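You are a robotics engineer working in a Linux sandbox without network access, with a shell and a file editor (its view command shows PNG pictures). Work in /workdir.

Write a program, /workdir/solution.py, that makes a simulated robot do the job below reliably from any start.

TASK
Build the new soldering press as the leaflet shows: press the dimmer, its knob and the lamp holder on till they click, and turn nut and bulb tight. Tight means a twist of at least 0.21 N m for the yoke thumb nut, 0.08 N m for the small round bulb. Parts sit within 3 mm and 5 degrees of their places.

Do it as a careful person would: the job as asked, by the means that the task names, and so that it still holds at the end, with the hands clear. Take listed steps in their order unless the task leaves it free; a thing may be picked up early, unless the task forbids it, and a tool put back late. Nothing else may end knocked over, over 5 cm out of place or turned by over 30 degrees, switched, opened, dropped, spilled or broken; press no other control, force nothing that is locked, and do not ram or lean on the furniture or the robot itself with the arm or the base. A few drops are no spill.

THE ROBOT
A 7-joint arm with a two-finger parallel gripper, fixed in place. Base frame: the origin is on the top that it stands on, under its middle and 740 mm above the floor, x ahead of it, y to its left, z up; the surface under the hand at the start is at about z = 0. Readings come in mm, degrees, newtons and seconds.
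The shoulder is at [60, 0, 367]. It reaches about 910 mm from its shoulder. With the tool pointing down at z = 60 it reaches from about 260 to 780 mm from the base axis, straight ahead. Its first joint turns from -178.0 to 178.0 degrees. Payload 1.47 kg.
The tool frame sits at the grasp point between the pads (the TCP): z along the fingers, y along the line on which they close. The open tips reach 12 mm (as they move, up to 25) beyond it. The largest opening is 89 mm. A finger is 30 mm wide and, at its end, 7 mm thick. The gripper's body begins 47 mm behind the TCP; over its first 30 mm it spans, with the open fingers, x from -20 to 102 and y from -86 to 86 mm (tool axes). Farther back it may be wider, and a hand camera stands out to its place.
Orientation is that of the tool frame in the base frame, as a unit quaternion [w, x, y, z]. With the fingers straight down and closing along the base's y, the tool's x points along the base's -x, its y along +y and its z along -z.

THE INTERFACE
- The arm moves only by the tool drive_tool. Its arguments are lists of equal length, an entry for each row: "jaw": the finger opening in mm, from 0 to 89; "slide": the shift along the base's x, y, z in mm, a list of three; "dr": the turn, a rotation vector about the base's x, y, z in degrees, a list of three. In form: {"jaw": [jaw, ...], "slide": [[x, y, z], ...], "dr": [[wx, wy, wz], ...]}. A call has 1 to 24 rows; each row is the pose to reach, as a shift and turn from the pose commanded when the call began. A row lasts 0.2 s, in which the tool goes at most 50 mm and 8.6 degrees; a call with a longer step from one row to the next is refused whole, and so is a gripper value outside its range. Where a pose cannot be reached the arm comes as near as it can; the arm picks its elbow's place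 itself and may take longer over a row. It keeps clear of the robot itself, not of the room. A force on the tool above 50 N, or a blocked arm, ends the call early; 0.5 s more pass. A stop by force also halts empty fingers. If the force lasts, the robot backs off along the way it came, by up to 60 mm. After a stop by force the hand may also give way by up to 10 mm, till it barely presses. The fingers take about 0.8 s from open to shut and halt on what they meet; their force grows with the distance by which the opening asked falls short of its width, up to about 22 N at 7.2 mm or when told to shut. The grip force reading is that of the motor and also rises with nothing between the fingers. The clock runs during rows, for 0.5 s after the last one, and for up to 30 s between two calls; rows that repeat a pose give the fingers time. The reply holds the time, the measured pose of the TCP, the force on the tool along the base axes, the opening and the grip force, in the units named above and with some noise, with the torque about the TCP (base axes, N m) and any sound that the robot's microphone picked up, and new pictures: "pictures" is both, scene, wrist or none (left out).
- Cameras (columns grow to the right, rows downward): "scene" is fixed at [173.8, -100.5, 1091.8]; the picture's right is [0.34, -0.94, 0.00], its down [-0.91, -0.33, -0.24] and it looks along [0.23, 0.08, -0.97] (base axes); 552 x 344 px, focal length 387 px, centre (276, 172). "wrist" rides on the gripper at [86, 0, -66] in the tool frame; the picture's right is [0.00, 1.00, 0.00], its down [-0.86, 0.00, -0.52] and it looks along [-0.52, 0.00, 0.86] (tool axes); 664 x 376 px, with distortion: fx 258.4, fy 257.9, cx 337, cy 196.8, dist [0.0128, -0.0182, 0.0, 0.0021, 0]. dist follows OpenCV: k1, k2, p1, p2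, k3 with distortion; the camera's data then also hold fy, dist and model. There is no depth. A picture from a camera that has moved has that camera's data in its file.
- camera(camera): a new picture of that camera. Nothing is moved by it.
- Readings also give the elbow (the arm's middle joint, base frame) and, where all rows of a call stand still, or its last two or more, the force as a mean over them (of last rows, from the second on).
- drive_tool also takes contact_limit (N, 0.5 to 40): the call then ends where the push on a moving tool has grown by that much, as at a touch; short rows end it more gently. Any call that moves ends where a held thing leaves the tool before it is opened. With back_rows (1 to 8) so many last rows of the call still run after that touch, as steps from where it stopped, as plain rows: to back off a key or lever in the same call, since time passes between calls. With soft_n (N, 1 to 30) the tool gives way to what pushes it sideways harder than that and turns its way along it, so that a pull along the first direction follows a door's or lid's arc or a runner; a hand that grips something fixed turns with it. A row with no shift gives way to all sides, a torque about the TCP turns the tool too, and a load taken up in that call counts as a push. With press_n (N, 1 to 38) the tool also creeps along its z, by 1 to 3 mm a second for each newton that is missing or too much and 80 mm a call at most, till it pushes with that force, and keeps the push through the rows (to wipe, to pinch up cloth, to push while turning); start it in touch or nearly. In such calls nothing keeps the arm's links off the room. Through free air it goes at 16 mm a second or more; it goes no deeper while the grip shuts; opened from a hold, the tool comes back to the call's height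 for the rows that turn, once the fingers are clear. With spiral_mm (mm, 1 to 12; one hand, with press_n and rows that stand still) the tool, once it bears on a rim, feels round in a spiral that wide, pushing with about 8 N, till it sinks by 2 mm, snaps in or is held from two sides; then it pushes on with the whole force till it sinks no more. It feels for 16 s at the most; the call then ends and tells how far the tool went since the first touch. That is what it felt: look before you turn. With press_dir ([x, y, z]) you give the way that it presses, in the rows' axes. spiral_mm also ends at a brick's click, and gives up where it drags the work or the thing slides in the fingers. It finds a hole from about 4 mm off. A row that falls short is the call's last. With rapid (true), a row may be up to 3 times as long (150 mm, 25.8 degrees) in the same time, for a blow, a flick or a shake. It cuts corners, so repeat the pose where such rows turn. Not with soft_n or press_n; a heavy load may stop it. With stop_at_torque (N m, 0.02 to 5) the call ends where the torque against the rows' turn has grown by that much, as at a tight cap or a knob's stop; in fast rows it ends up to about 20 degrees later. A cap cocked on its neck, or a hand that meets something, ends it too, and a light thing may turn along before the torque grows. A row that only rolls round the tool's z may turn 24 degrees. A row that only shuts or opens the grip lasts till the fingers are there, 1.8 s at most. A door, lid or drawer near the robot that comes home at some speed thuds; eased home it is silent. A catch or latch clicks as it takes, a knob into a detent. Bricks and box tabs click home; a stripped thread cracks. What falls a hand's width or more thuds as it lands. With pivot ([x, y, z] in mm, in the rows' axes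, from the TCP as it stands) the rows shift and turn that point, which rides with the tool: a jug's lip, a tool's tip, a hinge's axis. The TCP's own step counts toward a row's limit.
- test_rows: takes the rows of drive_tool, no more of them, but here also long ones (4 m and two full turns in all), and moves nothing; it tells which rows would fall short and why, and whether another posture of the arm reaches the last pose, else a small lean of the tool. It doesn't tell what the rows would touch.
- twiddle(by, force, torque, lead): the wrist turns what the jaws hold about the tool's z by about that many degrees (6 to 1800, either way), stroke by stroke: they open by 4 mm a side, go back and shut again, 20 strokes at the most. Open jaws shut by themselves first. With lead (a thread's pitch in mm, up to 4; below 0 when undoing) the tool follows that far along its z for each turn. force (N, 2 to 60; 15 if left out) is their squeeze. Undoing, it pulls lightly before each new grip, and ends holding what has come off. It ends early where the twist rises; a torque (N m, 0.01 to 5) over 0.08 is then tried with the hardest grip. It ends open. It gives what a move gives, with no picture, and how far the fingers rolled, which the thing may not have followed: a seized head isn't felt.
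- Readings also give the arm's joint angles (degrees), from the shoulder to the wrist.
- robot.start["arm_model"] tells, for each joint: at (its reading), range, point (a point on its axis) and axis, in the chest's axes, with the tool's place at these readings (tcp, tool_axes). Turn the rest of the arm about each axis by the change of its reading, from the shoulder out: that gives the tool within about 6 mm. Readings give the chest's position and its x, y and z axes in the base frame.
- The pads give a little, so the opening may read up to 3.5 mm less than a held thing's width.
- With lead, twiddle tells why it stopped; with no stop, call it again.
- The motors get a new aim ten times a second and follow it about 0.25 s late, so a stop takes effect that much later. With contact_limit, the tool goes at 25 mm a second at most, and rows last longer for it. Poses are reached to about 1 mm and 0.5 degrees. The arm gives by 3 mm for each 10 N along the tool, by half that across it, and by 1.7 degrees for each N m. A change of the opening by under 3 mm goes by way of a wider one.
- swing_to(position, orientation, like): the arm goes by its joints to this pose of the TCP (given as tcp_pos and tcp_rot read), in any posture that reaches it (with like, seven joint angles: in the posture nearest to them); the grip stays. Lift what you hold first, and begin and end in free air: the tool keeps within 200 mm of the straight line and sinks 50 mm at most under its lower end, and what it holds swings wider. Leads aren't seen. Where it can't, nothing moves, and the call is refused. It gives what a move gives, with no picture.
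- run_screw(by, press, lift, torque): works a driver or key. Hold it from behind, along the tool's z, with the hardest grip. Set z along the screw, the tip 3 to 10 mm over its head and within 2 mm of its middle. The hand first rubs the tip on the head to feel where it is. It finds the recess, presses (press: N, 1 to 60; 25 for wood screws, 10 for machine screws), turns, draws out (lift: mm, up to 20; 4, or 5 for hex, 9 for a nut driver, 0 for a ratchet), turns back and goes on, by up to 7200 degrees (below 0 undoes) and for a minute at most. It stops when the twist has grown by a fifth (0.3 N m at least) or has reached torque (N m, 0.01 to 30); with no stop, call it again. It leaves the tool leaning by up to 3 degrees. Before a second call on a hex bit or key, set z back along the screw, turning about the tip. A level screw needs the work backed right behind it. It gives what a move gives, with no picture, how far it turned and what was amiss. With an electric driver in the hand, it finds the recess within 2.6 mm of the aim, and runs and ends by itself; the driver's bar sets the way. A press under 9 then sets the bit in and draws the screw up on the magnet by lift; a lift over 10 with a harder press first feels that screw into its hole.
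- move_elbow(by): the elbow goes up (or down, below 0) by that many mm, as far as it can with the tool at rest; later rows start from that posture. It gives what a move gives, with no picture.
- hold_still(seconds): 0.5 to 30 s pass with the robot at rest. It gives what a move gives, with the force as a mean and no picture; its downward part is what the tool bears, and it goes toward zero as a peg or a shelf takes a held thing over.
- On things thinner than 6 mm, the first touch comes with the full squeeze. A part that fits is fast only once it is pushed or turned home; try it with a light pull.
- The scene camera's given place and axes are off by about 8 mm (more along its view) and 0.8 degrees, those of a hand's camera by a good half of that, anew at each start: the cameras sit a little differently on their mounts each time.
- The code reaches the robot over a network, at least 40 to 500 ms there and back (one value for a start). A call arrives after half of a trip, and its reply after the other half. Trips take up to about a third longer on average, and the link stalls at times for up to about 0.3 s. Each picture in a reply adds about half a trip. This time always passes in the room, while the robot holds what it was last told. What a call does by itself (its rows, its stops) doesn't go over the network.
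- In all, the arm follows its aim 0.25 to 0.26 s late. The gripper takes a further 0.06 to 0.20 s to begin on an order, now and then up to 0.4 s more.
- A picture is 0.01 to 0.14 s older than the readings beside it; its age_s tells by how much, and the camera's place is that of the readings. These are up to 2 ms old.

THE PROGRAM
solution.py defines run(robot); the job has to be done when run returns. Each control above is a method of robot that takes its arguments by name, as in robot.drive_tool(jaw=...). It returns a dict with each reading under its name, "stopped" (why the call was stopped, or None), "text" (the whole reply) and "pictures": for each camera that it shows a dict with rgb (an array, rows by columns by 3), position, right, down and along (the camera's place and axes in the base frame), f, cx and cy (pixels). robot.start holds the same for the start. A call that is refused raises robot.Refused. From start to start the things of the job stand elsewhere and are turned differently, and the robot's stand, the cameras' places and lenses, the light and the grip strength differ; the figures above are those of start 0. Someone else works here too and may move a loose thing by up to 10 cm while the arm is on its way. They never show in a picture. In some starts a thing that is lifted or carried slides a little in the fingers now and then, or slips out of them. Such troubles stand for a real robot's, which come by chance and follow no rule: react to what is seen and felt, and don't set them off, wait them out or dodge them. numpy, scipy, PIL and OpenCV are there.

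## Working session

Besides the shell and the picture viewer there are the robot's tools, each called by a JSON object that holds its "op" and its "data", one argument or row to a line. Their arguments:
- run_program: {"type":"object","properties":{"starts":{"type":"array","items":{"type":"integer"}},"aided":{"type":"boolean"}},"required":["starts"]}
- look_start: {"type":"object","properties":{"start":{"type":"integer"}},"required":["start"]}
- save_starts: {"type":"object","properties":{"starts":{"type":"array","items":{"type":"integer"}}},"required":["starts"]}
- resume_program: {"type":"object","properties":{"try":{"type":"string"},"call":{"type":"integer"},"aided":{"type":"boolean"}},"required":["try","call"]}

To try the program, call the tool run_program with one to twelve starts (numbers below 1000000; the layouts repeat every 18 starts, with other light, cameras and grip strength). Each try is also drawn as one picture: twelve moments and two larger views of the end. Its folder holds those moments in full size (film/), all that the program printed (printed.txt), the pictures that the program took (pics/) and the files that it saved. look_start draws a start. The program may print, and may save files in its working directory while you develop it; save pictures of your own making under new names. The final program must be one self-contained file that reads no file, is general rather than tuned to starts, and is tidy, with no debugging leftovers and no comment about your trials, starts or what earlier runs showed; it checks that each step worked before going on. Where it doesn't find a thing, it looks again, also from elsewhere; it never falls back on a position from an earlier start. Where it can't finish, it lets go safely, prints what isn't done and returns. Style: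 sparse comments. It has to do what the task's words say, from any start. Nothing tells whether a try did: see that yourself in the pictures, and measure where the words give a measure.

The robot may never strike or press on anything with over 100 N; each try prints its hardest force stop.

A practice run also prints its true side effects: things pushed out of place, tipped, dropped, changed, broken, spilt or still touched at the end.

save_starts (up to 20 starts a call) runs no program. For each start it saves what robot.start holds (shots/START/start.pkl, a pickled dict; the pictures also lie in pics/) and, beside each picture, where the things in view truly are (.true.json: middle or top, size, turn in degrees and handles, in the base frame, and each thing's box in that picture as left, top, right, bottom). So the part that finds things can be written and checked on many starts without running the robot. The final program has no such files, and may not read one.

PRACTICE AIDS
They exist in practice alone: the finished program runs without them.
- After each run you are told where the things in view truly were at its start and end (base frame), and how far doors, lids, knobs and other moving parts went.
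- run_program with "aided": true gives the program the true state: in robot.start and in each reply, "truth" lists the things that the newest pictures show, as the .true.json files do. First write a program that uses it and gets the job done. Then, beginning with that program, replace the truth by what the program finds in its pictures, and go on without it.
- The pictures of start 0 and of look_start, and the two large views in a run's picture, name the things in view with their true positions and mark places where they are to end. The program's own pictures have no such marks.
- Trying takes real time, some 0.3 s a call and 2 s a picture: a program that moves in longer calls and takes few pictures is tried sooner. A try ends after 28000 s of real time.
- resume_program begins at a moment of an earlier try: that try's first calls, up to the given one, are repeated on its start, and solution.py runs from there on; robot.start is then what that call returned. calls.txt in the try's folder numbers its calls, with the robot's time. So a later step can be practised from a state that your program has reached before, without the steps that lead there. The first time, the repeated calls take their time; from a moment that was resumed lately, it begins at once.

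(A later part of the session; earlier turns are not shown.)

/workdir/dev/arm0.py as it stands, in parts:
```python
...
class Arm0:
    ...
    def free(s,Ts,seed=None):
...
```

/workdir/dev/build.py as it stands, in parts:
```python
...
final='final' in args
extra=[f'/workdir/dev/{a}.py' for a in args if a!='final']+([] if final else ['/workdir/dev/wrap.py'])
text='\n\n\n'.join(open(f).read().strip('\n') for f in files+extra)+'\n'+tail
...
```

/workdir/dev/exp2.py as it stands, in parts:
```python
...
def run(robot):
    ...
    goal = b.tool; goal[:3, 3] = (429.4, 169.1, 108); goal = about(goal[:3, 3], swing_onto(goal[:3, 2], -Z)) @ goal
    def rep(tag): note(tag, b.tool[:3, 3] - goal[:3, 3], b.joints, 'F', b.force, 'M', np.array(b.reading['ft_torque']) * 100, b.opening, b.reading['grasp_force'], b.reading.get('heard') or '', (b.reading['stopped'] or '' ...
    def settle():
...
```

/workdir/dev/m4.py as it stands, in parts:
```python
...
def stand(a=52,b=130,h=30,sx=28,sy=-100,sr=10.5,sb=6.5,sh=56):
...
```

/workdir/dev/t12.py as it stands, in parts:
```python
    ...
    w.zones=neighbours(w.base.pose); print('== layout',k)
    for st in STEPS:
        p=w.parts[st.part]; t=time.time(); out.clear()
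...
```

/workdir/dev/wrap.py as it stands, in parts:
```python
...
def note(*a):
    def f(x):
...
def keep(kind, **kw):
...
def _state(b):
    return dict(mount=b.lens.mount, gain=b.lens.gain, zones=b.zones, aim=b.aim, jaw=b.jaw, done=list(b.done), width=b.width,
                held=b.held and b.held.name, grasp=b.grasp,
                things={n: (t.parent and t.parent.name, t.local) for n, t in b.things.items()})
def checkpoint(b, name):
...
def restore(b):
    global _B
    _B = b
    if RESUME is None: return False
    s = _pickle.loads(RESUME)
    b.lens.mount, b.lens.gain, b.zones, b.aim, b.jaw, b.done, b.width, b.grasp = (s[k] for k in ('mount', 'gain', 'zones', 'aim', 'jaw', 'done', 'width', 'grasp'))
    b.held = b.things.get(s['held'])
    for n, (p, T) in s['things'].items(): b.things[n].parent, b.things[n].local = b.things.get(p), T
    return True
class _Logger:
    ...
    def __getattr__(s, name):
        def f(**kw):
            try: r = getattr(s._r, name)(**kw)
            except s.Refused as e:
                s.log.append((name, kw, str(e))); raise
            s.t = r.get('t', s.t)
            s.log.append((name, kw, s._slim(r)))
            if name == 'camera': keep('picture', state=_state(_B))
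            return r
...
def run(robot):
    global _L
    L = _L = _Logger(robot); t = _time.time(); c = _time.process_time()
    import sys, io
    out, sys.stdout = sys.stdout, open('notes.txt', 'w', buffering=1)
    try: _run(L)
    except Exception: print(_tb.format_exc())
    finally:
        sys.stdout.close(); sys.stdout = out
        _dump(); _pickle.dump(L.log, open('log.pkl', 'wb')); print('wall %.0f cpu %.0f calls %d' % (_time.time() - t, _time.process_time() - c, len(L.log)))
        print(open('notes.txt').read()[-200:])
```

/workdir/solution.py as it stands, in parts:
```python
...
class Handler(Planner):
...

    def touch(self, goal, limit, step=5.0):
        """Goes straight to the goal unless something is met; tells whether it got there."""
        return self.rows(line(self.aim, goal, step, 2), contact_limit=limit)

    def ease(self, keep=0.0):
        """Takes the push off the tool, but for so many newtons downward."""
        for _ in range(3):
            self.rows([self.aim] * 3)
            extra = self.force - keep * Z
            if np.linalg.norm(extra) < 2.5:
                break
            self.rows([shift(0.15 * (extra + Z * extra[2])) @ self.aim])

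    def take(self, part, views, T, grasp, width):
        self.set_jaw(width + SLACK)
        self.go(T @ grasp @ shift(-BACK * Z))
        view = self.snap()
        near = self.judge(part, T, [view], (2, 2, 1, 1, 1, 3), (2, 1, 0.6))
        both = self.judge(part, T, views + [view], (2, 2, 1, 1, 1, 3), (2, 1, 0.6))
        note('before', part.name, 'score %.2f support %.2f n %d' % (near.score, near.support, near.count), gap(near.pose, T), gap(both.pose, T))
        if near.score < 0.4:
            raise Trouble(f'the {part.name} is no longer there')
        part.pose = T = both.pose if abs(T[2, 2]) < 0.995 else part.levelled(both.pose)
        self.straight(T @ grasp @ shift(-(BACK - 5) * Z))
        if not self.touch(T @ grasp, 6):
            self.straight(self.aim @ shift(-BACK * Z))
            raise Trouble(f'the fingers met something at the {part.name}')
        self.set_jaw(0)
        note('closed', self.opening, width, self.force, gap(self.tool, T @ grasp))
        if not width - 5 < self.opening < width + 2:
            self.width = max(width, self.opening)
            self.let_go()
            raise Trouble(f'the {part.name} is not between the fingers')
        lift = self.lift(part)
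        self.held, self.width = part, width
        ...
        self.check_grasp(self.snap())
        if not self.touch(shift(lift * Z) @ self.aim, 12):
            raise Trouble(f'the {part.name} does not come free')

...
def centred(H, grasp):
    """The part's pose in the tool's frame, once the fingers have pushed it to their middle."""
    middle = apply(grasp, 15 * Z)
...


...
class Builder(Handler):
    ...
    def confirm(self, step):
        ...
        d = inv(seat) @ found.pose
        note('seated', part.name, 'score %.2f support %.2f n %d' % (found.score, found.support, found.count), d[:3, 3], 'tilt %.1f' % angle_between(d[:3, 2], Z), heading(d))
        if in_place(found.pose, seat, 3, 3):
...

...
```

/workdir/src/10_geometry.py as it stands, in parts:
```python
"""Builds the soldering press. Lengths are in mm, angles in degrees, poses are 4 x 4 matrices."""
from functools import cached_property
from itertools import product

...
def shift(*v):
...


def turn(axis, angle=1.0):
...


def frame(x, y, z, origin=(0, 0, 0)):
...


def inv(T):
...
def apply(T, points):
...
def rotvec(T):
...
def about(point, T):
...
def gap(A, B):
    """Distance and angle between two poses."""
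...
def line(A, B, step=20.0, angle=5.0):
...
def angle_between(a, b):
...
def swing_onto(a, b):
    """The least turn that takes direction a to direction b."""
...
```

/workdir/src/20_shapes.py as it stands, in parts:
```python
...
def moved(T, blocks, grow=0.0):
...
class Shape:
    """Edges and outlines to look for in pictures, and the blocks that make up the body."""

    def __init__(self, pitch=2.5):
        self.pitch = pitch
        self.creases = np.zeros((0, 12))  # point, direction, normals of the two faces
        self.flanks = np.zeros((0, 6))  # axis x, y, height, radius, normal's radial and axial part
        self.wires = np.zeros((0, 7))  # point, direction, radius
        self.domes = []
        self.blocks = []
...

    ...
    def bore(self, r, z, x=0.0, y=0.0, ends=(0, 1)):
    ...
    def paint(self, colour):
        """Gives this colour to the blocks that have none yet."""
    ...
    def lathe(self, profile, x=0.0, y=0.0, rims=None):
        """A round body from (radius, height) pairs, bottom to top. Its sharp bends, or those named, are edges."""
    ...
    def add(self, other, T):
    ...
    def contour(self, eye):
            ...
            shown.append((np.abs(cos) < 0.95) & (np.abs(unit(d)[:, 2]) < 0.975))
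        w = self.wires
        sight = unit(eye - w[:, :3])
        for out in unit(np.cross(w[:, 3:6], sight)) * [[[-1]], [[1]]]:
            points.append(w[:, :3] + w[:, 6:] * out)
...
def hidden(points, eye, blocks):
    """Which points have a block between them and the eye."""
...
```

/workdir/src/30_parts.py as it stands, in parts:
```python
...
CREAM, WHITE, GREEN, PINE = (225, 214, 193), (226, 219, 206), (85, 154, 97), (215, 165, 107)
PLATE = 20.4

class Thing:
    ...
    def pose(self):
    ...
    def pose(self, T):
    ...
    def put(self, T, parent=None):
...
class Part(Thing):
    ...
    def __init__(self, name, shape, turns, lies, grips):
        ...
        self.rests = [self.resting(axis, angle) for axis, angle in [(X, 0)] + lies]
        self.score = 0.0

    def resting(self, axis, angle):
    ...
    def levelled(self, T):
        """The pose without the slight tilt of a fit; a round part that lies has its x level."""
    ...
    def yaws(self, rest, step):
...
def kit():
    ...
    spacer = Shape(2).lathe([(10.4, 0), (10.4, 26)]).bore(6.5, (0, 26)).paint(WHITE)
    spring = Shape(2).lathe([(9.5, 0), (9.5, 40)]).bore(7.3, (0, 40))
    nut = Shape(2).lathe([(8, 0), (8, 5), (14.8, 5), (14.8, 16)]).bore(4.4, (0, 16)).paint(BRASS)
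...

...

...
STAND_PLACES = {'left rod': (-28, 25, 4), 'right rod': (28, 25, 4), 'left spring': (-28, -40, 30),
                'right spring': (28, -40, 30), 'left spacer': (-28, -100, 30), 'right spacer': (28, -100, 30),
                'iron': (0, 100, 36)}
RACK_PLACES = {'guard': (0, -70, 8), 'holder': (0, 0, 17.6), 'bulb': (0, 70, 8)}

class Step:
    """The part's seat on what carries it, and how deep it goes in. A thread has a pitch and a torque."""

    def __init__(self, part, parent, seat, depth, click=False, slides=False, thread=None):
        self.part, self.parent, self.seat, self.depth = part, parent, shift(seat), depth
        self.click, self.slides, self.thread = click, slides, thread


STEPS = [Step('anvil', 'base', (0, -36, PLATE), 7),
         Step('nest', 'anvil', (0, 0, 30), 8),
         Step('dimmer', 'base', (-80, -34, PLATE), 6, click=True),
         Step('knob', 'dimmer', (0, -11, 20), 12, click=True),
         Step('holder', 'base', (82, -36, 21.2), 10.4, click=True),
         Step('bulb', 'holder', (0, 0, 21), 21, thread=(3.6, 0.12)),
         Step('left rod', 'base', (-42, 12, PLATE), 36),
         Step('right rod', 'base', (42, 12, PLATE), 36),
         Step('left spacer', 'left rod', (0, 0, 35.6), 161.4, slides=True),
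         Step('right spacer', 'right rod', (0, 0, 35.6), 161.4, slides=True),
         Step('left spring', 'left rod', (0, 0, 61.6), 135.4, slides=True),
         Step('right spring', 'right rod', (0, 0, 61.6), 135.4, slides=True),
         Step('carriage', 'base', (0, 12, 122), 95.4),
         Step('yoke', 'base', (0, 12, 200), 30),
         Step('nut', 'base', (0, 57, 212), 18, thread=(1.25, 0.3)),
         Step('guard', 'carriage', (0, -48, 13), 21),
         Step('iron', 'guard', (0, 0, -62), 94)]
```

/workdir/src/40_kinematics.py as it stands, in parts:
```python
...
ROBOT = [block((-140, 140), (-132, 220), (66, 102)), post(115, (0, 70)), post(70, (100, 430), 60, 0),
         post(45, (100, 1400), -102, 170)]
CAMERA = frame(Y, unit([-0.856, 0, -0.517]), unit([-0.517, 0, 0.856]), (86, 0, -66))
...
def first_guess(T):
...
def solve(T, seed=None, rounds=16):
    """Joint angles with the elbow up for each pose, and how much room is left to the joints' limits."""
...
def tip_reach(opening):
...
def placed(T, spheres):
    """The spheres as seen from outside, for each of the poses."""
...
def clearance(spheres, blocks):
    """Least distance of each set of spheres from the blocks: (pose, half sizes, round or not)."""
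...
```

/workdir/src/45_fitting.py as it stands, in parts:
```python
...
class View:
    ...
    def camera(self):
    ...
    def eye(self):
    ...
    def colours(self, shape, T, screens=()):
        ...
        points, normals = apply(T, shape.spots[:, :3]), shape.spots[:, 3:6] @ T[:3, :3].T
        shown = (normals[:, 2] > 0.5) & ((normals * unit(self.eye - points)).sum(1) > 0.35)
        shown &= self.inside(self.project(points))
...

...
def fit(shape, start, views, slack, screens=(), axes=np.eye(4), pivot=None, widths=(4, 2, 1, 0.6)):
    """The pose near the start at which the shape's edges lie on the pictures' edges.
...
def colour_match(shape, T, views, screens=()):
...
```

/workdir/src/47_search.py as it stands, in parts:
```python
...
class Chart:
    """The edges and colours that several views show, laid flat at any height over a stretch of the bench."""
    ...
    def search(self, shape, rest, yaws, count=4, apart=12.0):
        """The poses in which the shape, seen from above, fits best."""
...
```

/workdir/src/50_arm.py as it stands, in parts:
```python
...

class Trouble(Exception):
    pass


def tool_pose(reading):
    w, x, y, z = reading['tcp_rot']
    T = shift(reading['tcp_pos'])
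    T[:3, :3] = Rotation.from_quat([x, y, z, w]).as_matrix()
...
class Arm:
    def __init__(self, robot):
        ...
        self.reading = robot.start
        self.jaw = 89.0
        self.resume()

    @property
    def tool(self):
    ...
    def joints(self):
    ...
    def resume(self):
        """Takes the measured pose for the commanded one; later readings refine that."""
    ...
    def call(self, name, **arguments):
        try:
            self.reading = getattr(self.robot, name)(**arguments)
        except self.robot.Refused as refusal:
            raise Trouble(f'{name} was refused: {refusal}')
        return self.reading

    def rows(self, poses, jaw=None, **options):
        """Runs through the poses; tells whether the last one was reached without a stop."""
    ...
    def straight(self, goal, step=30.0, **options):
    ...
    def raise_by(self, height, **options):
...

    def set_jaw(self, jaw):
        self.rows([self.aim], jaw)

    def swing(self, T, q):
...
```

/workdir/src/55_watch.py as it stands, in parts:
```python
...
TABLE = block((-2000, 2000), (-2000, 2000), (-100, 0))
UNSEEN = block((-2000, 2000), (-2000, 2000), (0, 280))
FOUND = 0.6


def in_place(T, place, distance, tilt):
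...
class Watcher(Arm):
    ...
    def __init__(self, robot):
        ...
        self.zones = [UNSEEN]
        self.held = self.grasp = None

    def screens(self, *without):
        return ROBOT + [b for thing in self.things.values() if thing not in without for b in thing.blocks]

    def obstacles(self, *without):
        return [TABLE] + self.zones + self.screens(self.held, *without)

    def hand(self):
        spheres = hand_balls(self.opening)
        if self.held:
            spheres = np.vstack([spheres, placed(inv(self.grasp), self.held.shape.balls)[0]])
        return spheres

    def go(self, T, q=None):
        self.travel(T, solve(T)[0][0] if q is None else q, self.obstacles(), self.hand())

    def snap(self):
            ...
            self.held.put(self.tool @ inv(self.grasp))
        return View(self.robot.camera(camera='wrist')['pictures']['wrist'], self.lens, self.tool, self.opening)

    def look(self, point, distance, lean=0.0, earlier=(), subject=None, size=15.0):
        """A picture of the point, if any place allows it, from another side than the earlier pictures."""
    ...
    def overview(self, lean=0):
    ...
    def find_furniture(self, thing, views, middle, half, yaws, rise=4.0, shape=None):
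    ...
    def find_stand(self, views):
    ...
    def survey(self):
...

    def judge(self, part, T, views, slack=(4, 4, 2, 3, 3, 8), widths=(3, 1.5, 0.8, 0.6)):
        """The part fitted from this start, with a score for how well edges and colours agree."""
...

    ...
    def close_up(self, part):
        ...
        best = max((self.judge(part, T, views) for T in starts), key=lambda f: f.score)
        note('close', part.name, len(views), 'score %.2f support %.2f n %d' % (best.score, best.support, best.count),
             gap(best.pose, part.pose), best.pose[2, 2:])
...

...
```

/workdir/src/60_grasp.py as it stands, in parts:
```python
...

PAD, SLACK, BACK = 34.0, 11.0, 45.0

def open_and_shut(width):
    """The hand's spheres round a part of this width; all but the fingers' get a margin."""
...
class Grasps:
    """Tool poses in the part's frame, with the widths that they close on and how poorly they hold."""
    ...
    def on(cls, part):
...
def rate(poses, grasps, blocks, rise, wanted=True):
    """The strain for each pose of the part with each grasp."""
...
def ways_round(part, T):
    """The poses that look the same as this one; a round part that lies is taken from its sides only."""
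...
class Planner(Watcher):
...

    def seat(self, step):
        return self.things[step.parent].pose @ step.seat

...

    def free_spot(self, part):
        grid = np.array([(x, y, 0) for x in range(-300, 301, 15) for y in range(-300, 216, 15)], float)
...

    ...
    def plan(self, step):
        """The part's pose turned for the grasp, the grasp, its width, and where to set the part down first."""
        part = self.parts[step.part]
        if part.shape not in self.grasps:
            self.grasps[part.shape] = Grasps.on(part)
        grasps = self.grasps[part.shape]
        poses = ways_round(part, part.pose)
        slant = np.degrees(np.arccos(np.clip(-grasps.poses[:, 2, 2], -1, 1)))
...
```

```bash
cd /workdir && python - <<'E'
import re
def sub(path, pairs):
    s=open(path).read()
    for a,b in pairs:
        assert s.count(a)==1,(path,a,s.count(a))
        s=s.replace(a,b)
    open(path,'w').write(s)
s=open('src/20_shapes.py').read()
s=s.replace("        self.wires = np.zeros((0, 7))  # point, direction, radius\n","")
s=re.sub(r"    def coil\(.*?return self\n\n","",s,1,re.S)
s=re.sub(r"        w = self.wires\n.*?> 2.5\)\n","",s,1,re.S)
open('src/20_shapes.py','w').write(s)
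sub('src/20_shapes.py',[("""    def __init__(self, pitch=2.5):
        self.pitch = pitch
""","""    def __init__(self, pitch=2.5, cover=1.0):
        self.pitch = pitch
        self.cover = cover  # the share of its outline that an open coil fills
""")])
sub('src/45_fitting.py',[("shown = (normals[:, 2] > 0.5) & (","shown = (normals[:, 2] > (0.5 if shape.cover == 1 else -1)) & (")])
s=open('src/30_parts.py').read()
s=s.replace("spring = Shape(2).lathe([(9.5, 0), (9.5, 40)]).bore(7.3, (0, 40))","spring = Shape(2, 0.75).lathe([(8.6, 1.2), (8.6, 39.2)]).paint(BLUED)")
s=s.replace("PLATE = 20.4","BLUED = (50, 54, 68)\nPLATE = 20.4")
s=s[:s.index('class Step:')]+'''class Step:
    """The part's seat on what carries it, and the heights over the seat at which it can meet a rim.

    A thread has its pitch, the height at which the part is let go onto it, and the torque to reach.
    """

    def __init__(self, part, parent, seat, rims, click=False, slides=False, thread=None):
        self.part, self.parent, self.seat, self.rims = part, parent, shift(seat), rims
        self.click, self.slides, self.thread = click, slides, thread


STEPS = {step.part: step for step in [
    Step('anvil', 'base', (0, -36, PLATE), [7]),
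    Step('nest', 'anvil', (0, 0, 30), [8]),
    Step('dimmer', 'base', (-80, -34, PLATE), [6], click=True),
    Step('knob', 'dimmer', (0, -11, 20), [12], click=True),
    Step('holder', 'base', (82, -36, 21.2), [10.4], click=True),
    Step('bulb', 'holder', (0, 0, 21), [21], thread=(3.6, 12, 0.115)),
    Step('left rod', 'base', (-42, 12, PLATE), [35.6]),
    Step('right rod', 'base', (42, 12, PLATE), [35.6]),
    Step('left spacer', 'left rod', (0, 0, 35.6), [161.4, 144.4], slides=True),
    Step('right spacer', 'right rod', (0, 0, 35.6), [161.4, 144.4], slides=True),
    Step('left spring', 'left rod', (0, 0, 61.6), [135.4, 118.4], slides=True),
    Step('right spring', 'right rod', (0, 0, 61.6), [135.4, 118.4], slides=True),
    Step('carriage', 'base', (0, 12, 122), [95.4, 78.4]),
    Step('yoke', 'base', (0, 12, 200), [30, 17.4]),
    Step('nut', 'base', (0, 57, 212), [18], thread=(1.25, 6, 0.26)),
    Step('guard', 'carriage', (0, -48, 13), [21]),
    Step('iron', 'guard', (0, 0, -62), [94])]}
'''
open('src/30_parts.py','w').write(s)

sub('src/50_arm.py',[("""class Trouble(Exception):
    pass
""","""class Trouble(Exception):
    pass


class Dropped(Trouble):
    pass
"""),("""        self.jaw = 89.0
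        self.resume()
""","""        self.jaw = 89.0
        self.clicks = 0  # snap joints heard to take, less those heard to come off
        self.resume()
"""),("""            self.reading = getattr(self.robot, name)(**arguments)
        except self.robot.Refused as refusal:
            raise Trouble(f'{name} was refused: {refusal}')
        return self.reading
""","""            reply = getattr(self.robot, name)(**arguments)
        except self.robot.Refused as refusal:
            raise Trouble(f'{name} was refused: {refusal}')
        heard = reply.get('heard') or ''
        self.clicks += heard.count('snap') - heard.count('pop')
        if 'tcp_pos' in reply:
            self.reading = reply
        return reply
"""),("""    def set_jaw(self, jaw):
""","""    def touch(self, goal, limit, step=5.0):
        \"\"\"Goes straight to the goal unless something is met; tells whether it got there.\"\"\"
        return self.rows(line(self.aim, goal, step, 2), contact_limit=limit)

    def settle(self, goal, tolerance, point=(0, 0, 0)):
        \"\"\"Nudges the tool till this point of it is where the goal pose has it.\"\"\"
        for _ in range(7):
            miss = apply(goal, point) - apply(self.tool, point)
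            if np.hypot(*miss[:2]) < tolerance and abs(miss[2]) < 1.5:
                break
            if not self.rows([shift(0.7 * miss) @ self.aim], contact_limit=5):
                break

    def set_jaw(self, jaw):
""")])

sub('src/55_watch.py',[("""        return View(self.robot.camera(camera='wrist')['pictures']['wrist'], self.lens, self.tool, self.opening)
""","""        return View(self.call('camera', camera='wrist')['pictures']['wrist'], self.lens, self.tool, self.opening)
"""),("""        self.held = self.grasp = None

""","""        self.held = self.grasp = None
        self.width = 0.0

    def call(self, name, **arguments):
        reply = super().call(name, **arguments)
        if self.held and (self.opening < self.width - 7 or 'left the tool' in (reply['stopped'] or '')):
            part, self.held = self.held, None
            part.put(None)
            part.lost_at = self.tool[:3, 3]
            self.resume()
            raise Dropped(f'the {part.name} slipped out of the fingers')
        return reply

    def seat(self, step):
        return self.things[step.parent].pose @ step.seat

""")])
s=open('src/55_watch.py').read()
s=s[:s.index('    def judge(')]+'''    def find_again(self, thing):
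        """Looks for the base, the stand or the rack round its last place."""
        views = []
        for lean in (0, 22):
            views += self.look(thing.pose[:3, 3], 450, lean, views, thing)
        if thing is self.stand:
            return self.find_stand(views)
        middle = apply(inv(self.base.pose), thing.pose[:3, 3])[:2]
        return self.find_furniture(thing, views, middle, (260, 260), range(0, 360, 3))

    def refit(self, thing, views):
        """Follows small shifts of a thing; tells whether the pictures leave no doubt that it has stayed."""
        slack = (1.5, 1.5, 0.1, 0.05, 0.05, 0.5) if thing is self.base else (0.5, 0.5, 0.3, 0.3, 0.3, 1)
        found = fit(thing.shape, thing.pose, views, slack, self.screens(thing), pivot=thing.pose[:3, 3], widths=FINE)
        note('refit', thing.name, '%.2f n %d' % (found.support, found.count), (inv(thing.pose) @ found.pose)[:3, 3], rotvec(inv(thing.pose) @ found.pose))
        if found.support > 0.3 and found.count > 25:
            thing.pose = found.pose
        return found.support > 0.3 or found.count < 100

    def haunts(self, part):
        """Holes, pegs and seats that may hold the part, with the heights at which it can rest there."""
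        step, found = STEPS[part.name], []
        if part.name in STAND_PLACES:
            depth = {'iron': 100, 'rod': 32}.get(part.name.split()[-1], 12)
            found.append((self.stand.pose @ shift(STAND_PLACES[part.name]), [depth, 0]))
        if part.name in RACK_PLACES and self.rack.local is not None:
            found += [(self.rack.pose @ turn(Z, yaw) @ shift(RACK_PLACES[part.name]), [25, 0]) for yaw in (0, 180)]
        if step.parent == 'base' or self.things[step.parent].parent not in (None, self.stand):
            found.append((self.seat(step), step.rims + [0]))
        return found

    def sunk(self, part, T):
        """How far the part, at this pose, has to go up to be out of such a place."""
        depths = [heights[0] - H[2, 3] for place, heights in self.haunts(part) for H in [inv(place) @ T]
                  if np.hypot(*H[:2, 3]) < 6 and H[2, 3] > -6 and H[2, 2] > 0.975]
        return max([0] + depths)

    def judge(self, part, T, views, slack=(4, 4, 2, 3, 3, 8), widths=FINE):
        """The part fitted from this start, with a score for how well edges and colours agree."""
        screens = self.screens(part)
        found = fit(part.shape, T, views, slack, screens, widths=widths)
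        likely = found.support * min(1, found.count / 50) + 0.5 * colour_match(part.shape, found.pose, views, screens)
        found.score = likely / part.shape.cover
        if not self.sunk(part, found.pose):
            overlap = -clearance(placed(found.pose, part.shape.balls), screens + [TABLE])[0]
            found.score -= 0.05 * np.clip(overlap - 3, 0, 10)
        return found

    def find_parts(self, parts, views, middle=None, half=(400, 400), fallen=False):
        """Searches the views for the parts; those that are not there are forgotten."""
        area = self.base.pose.copy()
        area[:3, 3] = apply(area, (50, 40, 0)) if middle is None else middle * (1, 1, 0)
        tall = ROBOT + self.leaflet.blocks + self.base.blocks[-2:]
        chart = Chart(views, area, half, 2.0 if max(half) > 200 else 1.5, tall)
        starts = {}
        for part in parts:
            step = np.degrees(12 / np.linalg.norm(np.diff(part.shape.bounds, axis=0)))
            rests = part.rests if fallen or part.name in RACK_PLACES else part.rests[:1]
            hits = [hit for rest in rests for floor in (0, PLATE, 30)[:3 if fallen else 1]
                    for hit in chart.search(part.shape, shift(floor * Z) @ rest, part.yaws(rest, step), 3)]
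            starts[part] = [T for _, T in sorted(hits, key=lambda hit: -hit[0])[:12 if fallen else 7]]
            starts[part] += [T @ shift(h * Z) for T, heights in self.haunts(part) for h in heights if fallen or not h]
            part.put(None)
        for _ in range(min(2, len(parts))):
            for part in parts:
                best = max((self.judge(part, T, views) for T in starts[part]), key=lambda f: f.score)
                part.put(best.pose if best.score > FOUND else None)
                part.score = best.score
        note('found', *['%s %.2f' % (p.name, p.score) for p in parts])

    def look_at(self, part, lean, earlier):
        size = np.diff(part.shape.bounds, axis=0)[0]
        return self.look(part.middle, 150 + 0.7 * size.max(), lean, earlier, part, size.min() / 2)

    def close_up(self, part):
        """Two near pictures of the part, which is fitted anew if it is there."""
        views = []
        for lean in (40, 40) if part.middle[2] > 80 else (15, 35):
            views += self.look_at(part, lean, views)
        starts = [part.pose] + [shift(6 * d) @ part.pose for d in (X, -X, Y, -Y)]
        best = max((self.judge(part, T, views) for T in starts), key=lambda f: f.score)
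        note('close', part.name, len(views), 'score %.2f support %.2f n %d' % (best.score, best.support, best.count), gap(best.pose, part.pose), best.pose[2, 2:])
        if best.score < FOUND:
            return None
        part.pose = part.levelled(best.pose)
        return views

    def locate(self, part):
        """Finds the part: where it was last seen, then round that place, then all over the bench."""
        for attempt in range(6):
            if part.local is not None:
                views = self.close_up(part)
                if not views and part.parent is self.stand and self.find_again(self.stand):
                    views = self.close_up(part)
                if views:
                    return views
                part.lost_at = part.middle
                part.put(None)
            if part.lost_at is not None and attempt < 2:
                views = []
                for lean in (0, 25, 25):
                    views += self.look(part.lost_at * (1, 1, 0), 360, lean, views)
                self.find_parts([part], views, part.lost_at, (170, 170), fallen=True)
            else:
                self.find_parts([part], self.overview(14 * (attempt % 3)), fallen=True)
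            part.lost_at = None
        raise Trouble(f'the {part.name} is not to be seen')
'''
s=s.replace("FOUND = 0.6\n","FOUND = 0.6\nFINE = (3, 1.5, 0.8, 0.6)\n")
open('src/55_watch.py','w').write(s)
sub('src/30_parts.py',[("        self.score = 0.0\n","        self.score, self.lost_at = 0.0, None\n")])

s=open('src/60_grasp.py').read()
a=s.index("    def seat(self"); b=s.index("    def free_spot")
s=s[:a]+'''    def grasps_on(self, part):
        if part.shape not in self.grasps:
            self.grasps[part.shape] = Grasps.on(part)
        return self.grasps[part.shape]

    def lift(self, part):
        """How far the part has to go straight up to come free."""
        return max(20, self.sunk(part, part.pose) + 10)

    def rate_seat(self, step, grasps, wanted=True):
        """For each grasp the least strain at the seat, and the part's pose when it is let go."""
        part, seat = self.parts[step.part], self.seat(step)
        blocks = self.obstacles(part)
        best, where = np.full(len(grasps.poses), np.inf), np.zeros((len(grasps.poses), 4, 4))
        entry = seat @ shift(step.rims[0] * Z)
        eyes = ((shift(HOVER * Z) @ entry @ part.spins)[:, None] @ grasps.poses @ CAMERA)[..., :3, 3]
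        blind = hidden(eyes.reshape(-1, 3), entry[:3, 3] + Z, moved(np.eye(4), self.base.blocks[-2:-1], 5))
        blind = 1.5 * blind.reshape(eyes.shape[:2])
        for drop in (0, 15, 30, 50, 75, 110) if step.slides else [0]:
            poses = seat @ shift(drop * Z) @ part.spins
            costs = rate(poses, grasps, blocks, step.rims[0] - drop + HOVER, wanted & (best > drop / 8 + 1.5))
            costs += drop / 8 + blind
            better = costs.min(0) < best
            best[better], where[better] = costs.min(0)[better], poses[costs.argmin(0)[better]]
        return best, where

'''+s[b:]
s=s.replace("PAD, SLACK, BACK = 34.0, 11.0, 45.0","PAD, SLACK, BACK, HOVER = 34.0, 11.0, 45.0, 14.0")
s=s.replace("""        if part.shape not in self.grasps:
            self.grasps[part.shape] = Grasps.on(part)
        grasps = self.grasps[part.shape]
        poses""","""        grasps = self.grasps_on(part)
        poses""")
open('src/60_grasp.py','w').write(s)
E
cat > src/65_handle.py <<'E'
# ---------------------------------------------------------------- taking and letting go

def centred(H, grasp):
    """The part's pose in the tool's frame, once the fingers have pushed it to their middle."""
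    at = apply(H @ grasp, 15 * Z)
    return shift(0, -at[1], 0) @ about(at, swing_onto(H[:3, :3] @ grasp[:3, 1], Y)) @ H


class Handler(Planner):
    def reach(self, part, views, T, grasp, width):
        """Brings the open fingers round the part, after a last look at it."""
        self.set_jaw(width + SLACK)
        self.width = width
        self.go(T @ grasp @ shift(-BACK * Z))
        view = self.snap()
        near, both = (self.judge(part, T, some, (2, 2, 1, 1, 1, 3), FINE[1:]) for some in ([view], views + [view]))
        note('before', part.name, 'score %.2f support %.2f n %d' % (near.score, near.support, near.count), gap(near.pose, T), gap(both.pose, T))
        if near.score < 0.45 and near.count > 25:
            raise Trouble(f'the {part.name} is no longer there')
        part.pose = T = part.levelled(both.pose) if T[2, 2] > 0.995 else both.pose
        self.straight(T @ grasp @ shift(-(BACK - 5) * Z))
        if not self.touch(T @ grasp, 6):
            self.back_off()
            raise Trouble(f'the fingers met something at the {part.name}')
        self.settle(T @ grasp, 0.6)

    def shut(self, part):
        self.set_jaw(0)
        note('closed', self.opening, self.width, self.reading['grasp_force'], self.force)
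        if not self.width - 5 < self.opening < self.width + 2.5:
            self.width = max(self.width, self.opening)
            self.let_go()
            raise Trouble(f'the {part.name} is not between the fingers')

    def take(self, part, views, T, grasp, width):
        self.reach(part, views, T, grasp, width)
        self.shut(part)
        lift = self.lift(part)
        self.held, self.grasp = part, inv(centred(inv(self.tool) @ part.pose, grasp))
        self.check_grasp(self.snap(), slides=False)
        top = self.aim[2, 3] + lift
        for _ in range(3):
            if self.touch(shift((top - self.aim[2, 3]) * Z) @ self.aim, 12):
                return
        self.let_go()
        raise Trouble(f'the {part.name} does not come free')

    def check_grasp(self, view, slides=True):
        """Fits the held part to a picture, also for the case that it has slid or turned between the pads."""
        part, tool = self.held, view.tool
        start, pad = tool @ inv(self.grasp), apply(tool, 15 * Z)

        def fitted(T, play):
            return fit(part.shape, T, [view], (play, 0.15, play, 0.1, play, 0.2), self.screens(part), tool, pad, FINE)

        best = steady = fitted(start, 0.3)
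        if slides:
            best = max((fitted(shift(-fall * Z) @ about(pad, turn(tool[:3, 1], angle)) @ start, 2.0)
                        for fall, angle in product((0, 4, 8, 12), (-12, -6, 0, 6, 12))), key=lambda f: f.support)
        note('in hand', part.name, 'n %d' % steady.count, *[x for f in (steady, best) for d in [inv(tool) @ f.pose @ inv(start) @ tool] for x in ('%.2f' % f.support, apply(d, 15 * Z) - 15 * Z, rotvec(d)[1])])
        if best.support < max(1.25 * steady.support + 0.04, 0.3 * part.shape.cover):
            best = steady
        self.grasp = inv(best.pose) @ tool
        part.put(best.pose)

    def back_off(self):
        self.straight(self.aim @ shift(-BACK * Z), 10)

    def let_go(self):
        if self.held:
            self.held.put(self.tool @ inv(self.grasp))
        self.held = None
        self.set_jaw(self.width + SLACK)
        self.back_off()

    def set_down(self, place):
        self.go(shift(20 * Z) @ place @ self.grasp)
        self.check_grasp(self.snap())
        self.straight(shift(10 * Z) @ place @ self.grasp)
        self.touch(shift(-6 * Z) @ place @ self.grasp, 3, 1.5)
        self.let_go()

    def put_aside(self):
        """Sets the held part down on free bench, as it is held if none of its steady poses can be reached."""
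        part = self.held
        stages = self.stages(part, Grasps([self.grasp], [self.width], [0]))
        poses, costs = min(stages, key=lambda stage: stage[1].min())
        if np.isfinite(costs.min()):
            return self.set_down(poses[costs.argmin()])
        T = self.tool.copy()
        T[:3, 3] = self.free_spot(part)
        lowest = placed(T, self.hand())[0]
        self.go(shift((20 - (lowest[:, 2] - lowest[:, 3]).min()) * Z) @ T)
        self.touch(shift(-30 * Z) @ self.aim, 3, 1.5)
        self.let_go()
E
cat > src/68_mount.py <<'E'
# ---------------------------------------------------------------- mounting

def stairs(top, bottom, rims):
    """Heights on the way down, close together where something may be met."""
    heights = []
    while top > bottom or not heights:
        top = max(bottom, top - (1.3 if any(-3 < top - rim < 7.5 for rim in rims) else 3.5))
        heights.append(top)
    return heights


class Guess:
    """Where a hole may be, given the spots at which it was not. The fingers centre a part along their closing line."""
    GRID = np.stack(np.meshgrid(*[np.arange(-7, 7.1, 0.25)] * 2), -1)

    def __init__(self, closing):
        self.odds = (1 + ((self.GRID ** 2).sum(-1) + (self.GRID @ closing) ** 2) / 4) ** -2.2

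    def next_after(self, missed):
        self.odds *= 1 - 0.9 * np.exp(-(np.linalg.norm(self.GRID - missed, axis=-1) / 0.7) ** 4)
        return self.GRID.reshape(-1, 2)[cv2.GaussianBlur(self.odds, (0, 0), 2).argmax()]


class Fitter(Handler):
    def over_seat(self, step):
        return (inv(self.seat(step)) @ self.tool @ inv(self.grasp))[:3, 3]

    def hover(self, step):
        """Brings the held part over its seat and lines it up; gives the height at which it is to be let go."""
        part, parent = self.held, self.things[step.parent]
        for _ in range(4):
            cost, where = self.rate_seat(step, Grasps([self.grasp], [self.width], [0]))
            if not np.isfinite(cost[0]):
                raise Trouble(f'the {part.name} cannot be seated with this grasp')
            spin = inv(self.seat(step)) @ where[0]
            drop, spin[2, 3] = spin[2, 3], step.rims[0]
            planned = self.seat(step) @ spin @ self.grasp
            self.go(shift(HOVER * Z) @ planned)
            view = self.snap()
            if not self.refit(self.base, [view]):
                self.find_again(self.base)
                continue
            self.check_grasp(view)
            if parent is not self.base:
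                self.refit(parent, [view])
            goal = self.seat(step) @ spin @ self.grasp
            if np.all(np.array(gap(goal, planned)) < (4, 3)):
                goal = shift(6 * Z) @ goal
                self.rows(line(self.aim, goal, 5, 2) + [goal])
                self.settle(goal, 0.45, inv(self.grasp)[:3, 3])
                return step.thread[1] if step.thread else drop
        raise Trouble(f'the {part.name} could not be lined up')

    def lower(self, step, goal, tries):
        """Feels the held part down to this height over its seat; on a rim it tries spot after spot."""
        axes = self.seat(step)[:3, :3]
        inside = max(step.rims[-1] - 8, step.rims[-1] / 2)
        level, wanted, blocked, guess = np.inf, np.zeros(2), 0, None
        for _ in range(tries):
            top = self.over_seat(step)[2]
            heights = stairs(top, goal or -5, step.rims + [0])
            arrived = self.rows([shift((h - top) * axes[:, 2]) @ self.aim for h in heights],
                                contact_limit=7 if top < inside else 3.5)
            *spot, height = self.over_seat(step)
            note('  at', np.array(spot + [height]), 'F', self.force, '' if arrived else 'touch')
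            if arrived or height < goal + 2.5:
                return True
            if height < level - 3:
                blocked, guess = 0, Guess((self.tool[:3, 1] @ axes)[:2])
            level, blocked = height, blocked + 1
            if height < inside and blocked > 3:
                return True
            if height < inside or (blocked == 1 and min(abs(height - rim) for rim in step.rims) > 4):
                self.rows([shift(self.tool[:3, 3] - self.aim[:3, 3] + Z) @ self.aim])
                wanted = np.array(spot)
                continue
            last, wanted = wanted, guess.next_after(spot)
            lifted = shift(3 * axes[:, 2]) @ self.aim
            self.rows([lifted, lifted, shift(axes[:, :2] @ (wanted - (last + spot) / 2)) @ lifted])
        return False

    def insert(self, step):
        for tries in (14, 24, 36):
            if self.lower(step, self.hover(step), tries):
                return
            self.raise_by(step.rims[0] + HOVER - self.over_seat(step)[2], step=5)
        raise Trouble(f'the {step.part} does not go in')

    def press(self, clicks):
        """Pushes the gripped part down till so many snap joints hold; the push stays on for the release."""
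        for force in (8, 12, 16):
            self.rows([self.aim] * 8, press_n=force, press_dir=[0, 0, -1])
            note('press', force, self.force, 'clicks', self.clicks, 'of', clicks)
            if self.clicks >= clicks:
                break

    def press_again(self, part):
        grasps, poses = self.grasps_on(part), ways_round(part, part.pose)
        costs = rate(shift(-2 * Z) @ poses, grasps, self.obstacles(part), 4) + grasps.costs
        k, g = np.unravel_index(costs.argmin(), costs.shape)
        if not np.isfinite(costs[k, g]):
            raise Trouble(f'no grasp fits the {part.name}')
        self.reach(part, [], poses[k], grasps.poses[g], grasps.widths[g])
        self.shut(part)
        self.press(self.clicks + 1)
        self.let_go()

    def secure(self):
        """Presses the mounted snap-on parts, the nearest first, until all have clicked and none has come off."""
        parts = [self.parts[name] for name, step in STEPS.items() if step.click and self.parts[name].parent]
        parts.sort(key=lambda part: np.linalg.norm(part.middle - self.tool[:3, 3]))
        for part in parts * 3:
            if self.clicks < len(parts):
                self.press_again(part)
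        return self.clicks >= len(parts)

    def screw_grasp(self, part):
        """The tool's pose over a threaded part at the start of the longest free roll, its joints, and that roll."""
        _, width, centre, half = part.grips[0]
        bite = 13 if half[2] == 0 else half[2]
        T = frame(Y, X, -Z, apply(part.pose, centre) + (tip_reach(width) - bite) * Z)
        T = T @ turn(Z, -first_guess(T[None])[0, 6])
        q = solve(T)[0][0]
        angles = np.arange(-165, 166, 5)
        poses = np.array([T @ turn(Z, a - q[6]) for a in angles])
        room = np.min([clearance(placed(shift(up * Z) @ poses, open_and_shut(width)), self.obstacles(part))
                       for up in (0, BACK / 2, BACK)], 0)
        runs = [run for free, group in groupby(range(len(angles)), lambda i: room[i] > 2.5) if free
                for run in [list(group)]]
        if not runs:
            raise Trouble(f'there is no room to turn the {part.name}')
        run = max(runs, key=len)
        return poses[run[0]], np.append(q[:6], angles[run[0]]), 5 * (len(run) - 1)

    def roll(self, angle):
        if not self.swing(self.tool @ turn(Z, angle), self.joints + np.eye(7)[6] * angle):
            raise Trouble(f'stopped while turning: {self.reading["stopped"]}')

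    def twist(self):
        """The mean torque with which the part resists being turned clockwise."""
        return np.mean([self.call('hold_still', seconds=0.5)['ft_torque'][2] for _ in range(4)])

    def follow(self, step, part, fall):
        """Fits the height of a threaded part that is expected to have gone down so far; gives that height."""
        seat = self.seat(step)
        start = shift(-min(fall, part.pose[2, 3] - seat[2, 3]) * Z) @ part.pose
        found = self.judge(part, start, [self.snap()], (0.2, 0.2, 1.5, 0.1, 0.1, 0.1))
        part.pose = found.pose if found.score > FOUND else start
        note('   follow %.2f' % found.score, (inv(seat) @ start)[:3, 3], (inv(seat) @ found.pose)[:3, 3])
        return part.pose[2, 3] - seat[2, 3]

    def screw(self, step):
        """Turns the part down and tight in strokes. A light grip, which slips, limits the torque."""
        part, (pitch, _, torque) = self.parts[step.part], step.thread
        self.width = width = part.grips[0][1]
        squeeze, there = 2.2, False
        for _ in range(40):
            clicks = self.clicks
            T, q, stroke = self.screw_grasp(part)
            stroke = min(stroke, 540 / pitch if squeeze == 2.2 else 25)
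            if not there:
                self.set_jaw(width + SLACK)
                self.go(T @ shift(-BACK * Z), q)
                if not self.touch(T, 4):
                    self.back_off()
                    raise Trouble(f'the fingers met something at the {part.name}')
            self.settle(T, 0.35)
            self.set_jaw(width + 3.5)
            self.set_jaw(width - squeeze)
            note('grip', self.opening, self.reading['grasp_force'], self.force, self.tool[:3, 3] - T[:3, 3], 'stroke', stroke)
            self.roll(stroke)
            twist = self.twist()
            note('turned', 'twist %.3f' % twist, self.force, self.tool[:3, 3] - T[:3, 3], 'clicks', self.clicks)
            self.set_jaw(width + SLACK)
            self.roll(q[6] - self.joints[6])
            height = self.follow(step, part, pitch * stroke / 360)
            there = self.clicks >= clicks
            if not there:
                self.back_off()
                self.secure()
            elif twist > torque and height < 3:
                return self.back_off()
            elif twist > 0.05:
                squeeze = min(squeeze * np.clip(1.15 * torque / twist, 1.1, 2), 9)
        self.back_off()
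        raise Trouble(f'the {part.name} does not come tight')
E
cat > src/70_job.py <<'E'
# ---------------------------------------------------------------- the job

class Builder(Fitter):
    def __init__(self, robot):
        super().__init__(robot)
        self.done = set()

    def in_seat(self, step, views):
        """Whether the pictures show the part in its seat, or on its thread; if so it is kept there."""
        part, seat = self.parts[step.part], self.seat(step)
        places = seat @ part.spins
        place = min(places, key=lambda T: gap(T, part.pose)[1]) if part.local is not None else seat
        rests = [0] + step.rims[-1:] + ([4, 8] if step.thread else [])
        best = max((self.judge(part, place @ shift(h * Z), views, (1, 1, 2, 1.5, 1.5, 2)) for h in rests),
                   key=lambda f: f.score)
        x, y, height = (inv(seat) @ best.pose)[:3, 3]
        note('seated?', part.name, 'score %.2f support %.2f n %d' % (best.score, best.support, best.count), np.array([x, y, height]), 'tilt %.1f' % angle_between(best.pose[:3, 2], Z))
        limit = 11 if step.thread and step.part not in self.done else 2.8
        if best.score < FOUND or np.hypot(x, y) > 2.8 or abs(height) > limit or gap(best.pose, place)[1] > 4.5:
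            return False
        part.put(part.levelled(best.pose), self.things[step.parent])
        return True

    def confirm(self, step, views):
        part = self.parts[step.part]
        size = np.diff(part.shape.bounds, axis=0)[0]
        middle = apply(self.seat(step), part.shape.middle)
        for lean in (45, 35, 55):
            views = views + self.look(middle, 150 + 0.7 * size.max(), lean, views, part, size.min() / 2)
            if len(views) > 1 and self.in_seat(step, views[-2:]):
                return True
        return False

    def mount(self, step):
        """Takes the part to its seat, by way of the bench if it needs another grasp."""
        part = self.parts[step.part]
        for _ in range(4):
            views = self.locate(part)
            if self.sunk(part, part.pose) and gap(part.pose, self.seat(step))[0] < 12 and self.in_seat(step, views):
                return
            T, grasp, width, stage = self.plan(step)
            self.take(part, views, T, grasp, width)
            if stage is None:
                break
            self.set_down(stage)
        else:
            raise Trouble(f'the {part.name} could not be taken the right way round')
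        self.insert(step)
        if step.click:
            self.press(sum(STEPS[name].click for name in self.done | {step.part}))
        self.let_go()
        if not self.confirm(step, [self.snap()]):
            raise Trouble(f'the {part.name} is not in its seat')

    def assemble(self, step):
        self.mount(step)
        if step.thread:
            self.screw(step)
        if not self.secure():
            raise Trouble('a snap-on part does not click')
        self.done.add(step.part)

    def review(self):
        """Looks whether the base and what is mounted on it are still in place."""
        views = []
        for _ in range(3):
            views += self.look(apply(self.base.pose, (0, -10, 80)), 330, 40, views, self.base)
        if not self.refit(self.base, views):
            self.find_again(self.base)
        for name, step in STEPS.items():
            if name in self.done and not self.in_seat(step, views) and not self.confirm(step, []):
                self.done.remove(name)

    def recover(self, trouble):
        self.resume()
        if self.held:
            self.put_aside()
        if isinstance(trouble, Dropped):
            self.set_jaw(self.width + SLACK)
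            self.touch(self.aim @ shift(-BACK * Z), 8)
        if isinstance(trouble, Dropped) or 'stopped' in str(trouble):
            self.review()

    def build(self):
        setbacks = dict.fromkeys(STEPS, 0)
        while len(self.done) < len(STEPS):
            step = next(step for name, step in STEPS.items() if name not in self.done)
            checkpoint(self, step.part)
            try:
                self.assemble(step)
                if len(self.done) == len(STEPS):
                    self.review()
            except Trouble as trouble:
                print(f'{step.part}: {trouble}')
                setbacks[step.part] += 1
                if setbacks[step.part] > 5:
                    return
                with suppress(Trouble):
                    self.recover(trouble)

    def leave(self):
        if self.held:
            self.put_aside()
        self.look(apply(self.base.pose, (0, -60, 100)), 420, 20, subject=self.base)


def run(robot):
    builder = Builder(robot)
    try:
        restore(builder) or builder.survey()
        builder.build()
        builder.leave()
    except Trouble as trouble:
        print(trouble)
    missing = [name for name in STEPS if name not in builder.done]
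    print('Not done: ' + ', '.join(missing) if missing else 'The press is built.')
E
python - <<'E'
import re
def sub(path, pairs):
    s=open(path).read()
    for a,b in pairs:
        assert s.count(a)>=1,(path,a,s.count(a))
        s=s.replace(a,b)
    open(path,'w').write(s)
sub('/workdir/src/10_geometry.py',[("from functools import cached_property\nfrom itertools import product","from contextlib import suppress\nfrom functools import cached_property\nfrom itertools import groupby, product")])
sub('/workdir/dev/wrap.py',[("done=list(b.done), width=b.width,","done=set(b.done), width=b.width, clicks=b.clicks, lost={n: p.lost_at for n, p in b.parts.items()},"),
("    b.held = b.things.get(s['held'])\n","    b.held = b.things.get(s['held']); b.done = set(b.done); b.clicks = s.get('clicks', 0)\n    for n, p in s.get('lost', {}).items(): b.parts[n].lost_at = p\n"),
("            if name == 'camera': keep(","            if r.get('heard'): note('HEARD', r['heard'], 'in', name)\n            if r.get('stopped') and 'changed by as much' not in r['stopped']: note('STOP', r['stopped'][:90])\n            if name == 'camera': keep("),
("print(open('notes.txt').read()[-200:])","print(open('notes.txt').read()[-100:])")])
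sub('/workdir/dev/t12.py',[("for st in STEPS:","for st in STEPS.values():")])
E
sed -i 's/^class R: start.*/class R: start=dict(tcp_rot=[0,0,1,0],tcp_pos=[400,0,300],ft_force=[0,0,0])/' dev/t12.py
python dev/build.py && time python dev/t12.py 2 5 2>&1 | cut -c1-150; ls v/*.pkl
```

```text
2020 lines
== layout 2
anvil slant 0 hold 0.7 take 0.1 ahead 0.4  [ 0.  0. 41.]  504 0.2s
nest slant 0 hold 2.3 take 0.7 ahead 0.9  [ 0.  0. 30.]  476 0.2s
dimmer slant 10 hold 1.6 take 0.3 ahead 1.4  [ 0.  5. 36.]  1992 0.5s
knob slant 20 hold 2.9 take 1.9 ahead 1.7  [ 0.  8. 31.]  166 0.3s
no grasp fits the holder 208 1.2s
bulb slant 0 hold 4.0 take 0.0 ahead 0.1  [ 0.  0. 62.]  103 0.2s
left rod slant 0 hold 0.7 take 0.2 ahead 0.2  [  0.   0. 177.]  395 0.6s
right rod slant 0 hold 0.7 take 0.2 ahead 0.0  [  0.   0. 177.]  395 0.4s
left spacer slant 40 hold 2.3 take 2.4 ahead 2.0  [ 0. 16. 32.] drop 0 200 0.9s
right spacer slant 40 hold 2.3 take 2.4 ahead 1.9  [ 0. 16. 32.] drop 0 200 0.9s
left spring slant 30 hold 1.5 take 0.8 ahead 1.8  [ 0. 12. 41.] drop 0 208 1.5s
right spring slant 30 hold 1.5 take 0.8 ahead 1.7  [ 0. 12. 41.] drop 0 208 1.6s
carriage slant 0 hold 1.7 take 0.1 ahead 0.2  [  0. -42.  43.]  1090 0.5s
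yoke slant 0 hold 3.9 take 1.1 ahead 0.4  [-40.   0.  30.]  1248 0.6s
nut slant 0 hold 2.5 take 0.6 ahead 0.5  [ 0.  0. 31.]  144 0.2s
guard slant 0 hold 2.5 take 0.0 ahead 2.0  [ 0.  0. 47.]  144 0.2s
iron slant 0 hold 0.9 take 0.1 ahead 0.1  [  0.   0. 164.]  359 0.5s
== layout 5
anvil slant 0 hold 0.7 take 0.1 ahead 0.3  [ 0.  0. 41.]  504 0.1s
nest slant 0 hold 2.3 take 0.9 ahead 0.8  [ 0.  0. 30.]  476 0.1s
dimmer slant 0 hold 2.1 take 0.2 ahead 0.8  [ 0.  0. 34.]  1992 0.1s
knob slant 0 hold 1.6 take 0.7 ahead 1.1  [ 0.  0. 30.]  166 0.1s
holder slant 0 hold 1.0 take 0.4 ahead 0.1  [ 0.  0. 47.]  208 0.2s
bulb slant 20 hold 4.0 take 0.4 ahead 0.3  [ 0. -4. 61.]  103 0.4s
left rod slant 0 hold 0.7 take 0.4 ahead 0.1  [  0.   0. 177.]  395 0.4s
right rod slant 0 hold 0.7 take 0.2 ahead 0.0  [  0.   0. 177.]  395 0.4s
left spacer slant 40 hold 2.3 take 2.4 ahead 1.9  [ 0. 16. 32.] drop 0 200 0.7s
right spacer slant 40 hold 2.3 take 2.4 ahead 2.1  [ 0. 16. 32.] drop 0 200 1.1s
left spring slant 30 hold 1.5 take 0.8 ahead 1.8  [ 0. 12. 41.] drop 0 208 1.4s
right spring slant 30 hold 1.5 take 0.7 ahead 1.7  [ 0. 12. 41.] drop 0 208 1.6s
carriage slant 0 hold 1.6 take 0.8 ahead 0.3  [  0. -42.  33.]  1090 0.1s
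yoke slant 0 hold 3.2 take 0.9 ahead 0.8  [ 0. 37. 30.]  1248 0.2s
no grasp fits the nut 144 0.8s
guard slant 0 hold 2.5 take 0.2 ahead 1.9  [ 0.  0. 47.]  144 0.1s
iron slant 0 hold 0.9 take 0.1 ahead 0.0  [  0.   0. 164.]  359 0.4s
v/world0.pkl
v/world1.pkl
v/world10.pkl
v/world12.pkl
v/world14.pkl
v/world17.pkl
v/world2.pkl
v/world3.pkl
v/world4.pkl
v/world5.pkl
v/world6.pkl
v/world7.pkl
v/world8.pkl
v/world9.pkl<stdin>:10: DeprecationWarning: 'count' is passed as positional argument
<stdin>:11: DeprecationWarning: 'count' is passed as positional argument

real	0m19.194s
user	0m26.155s
sys	0m0.419s
```

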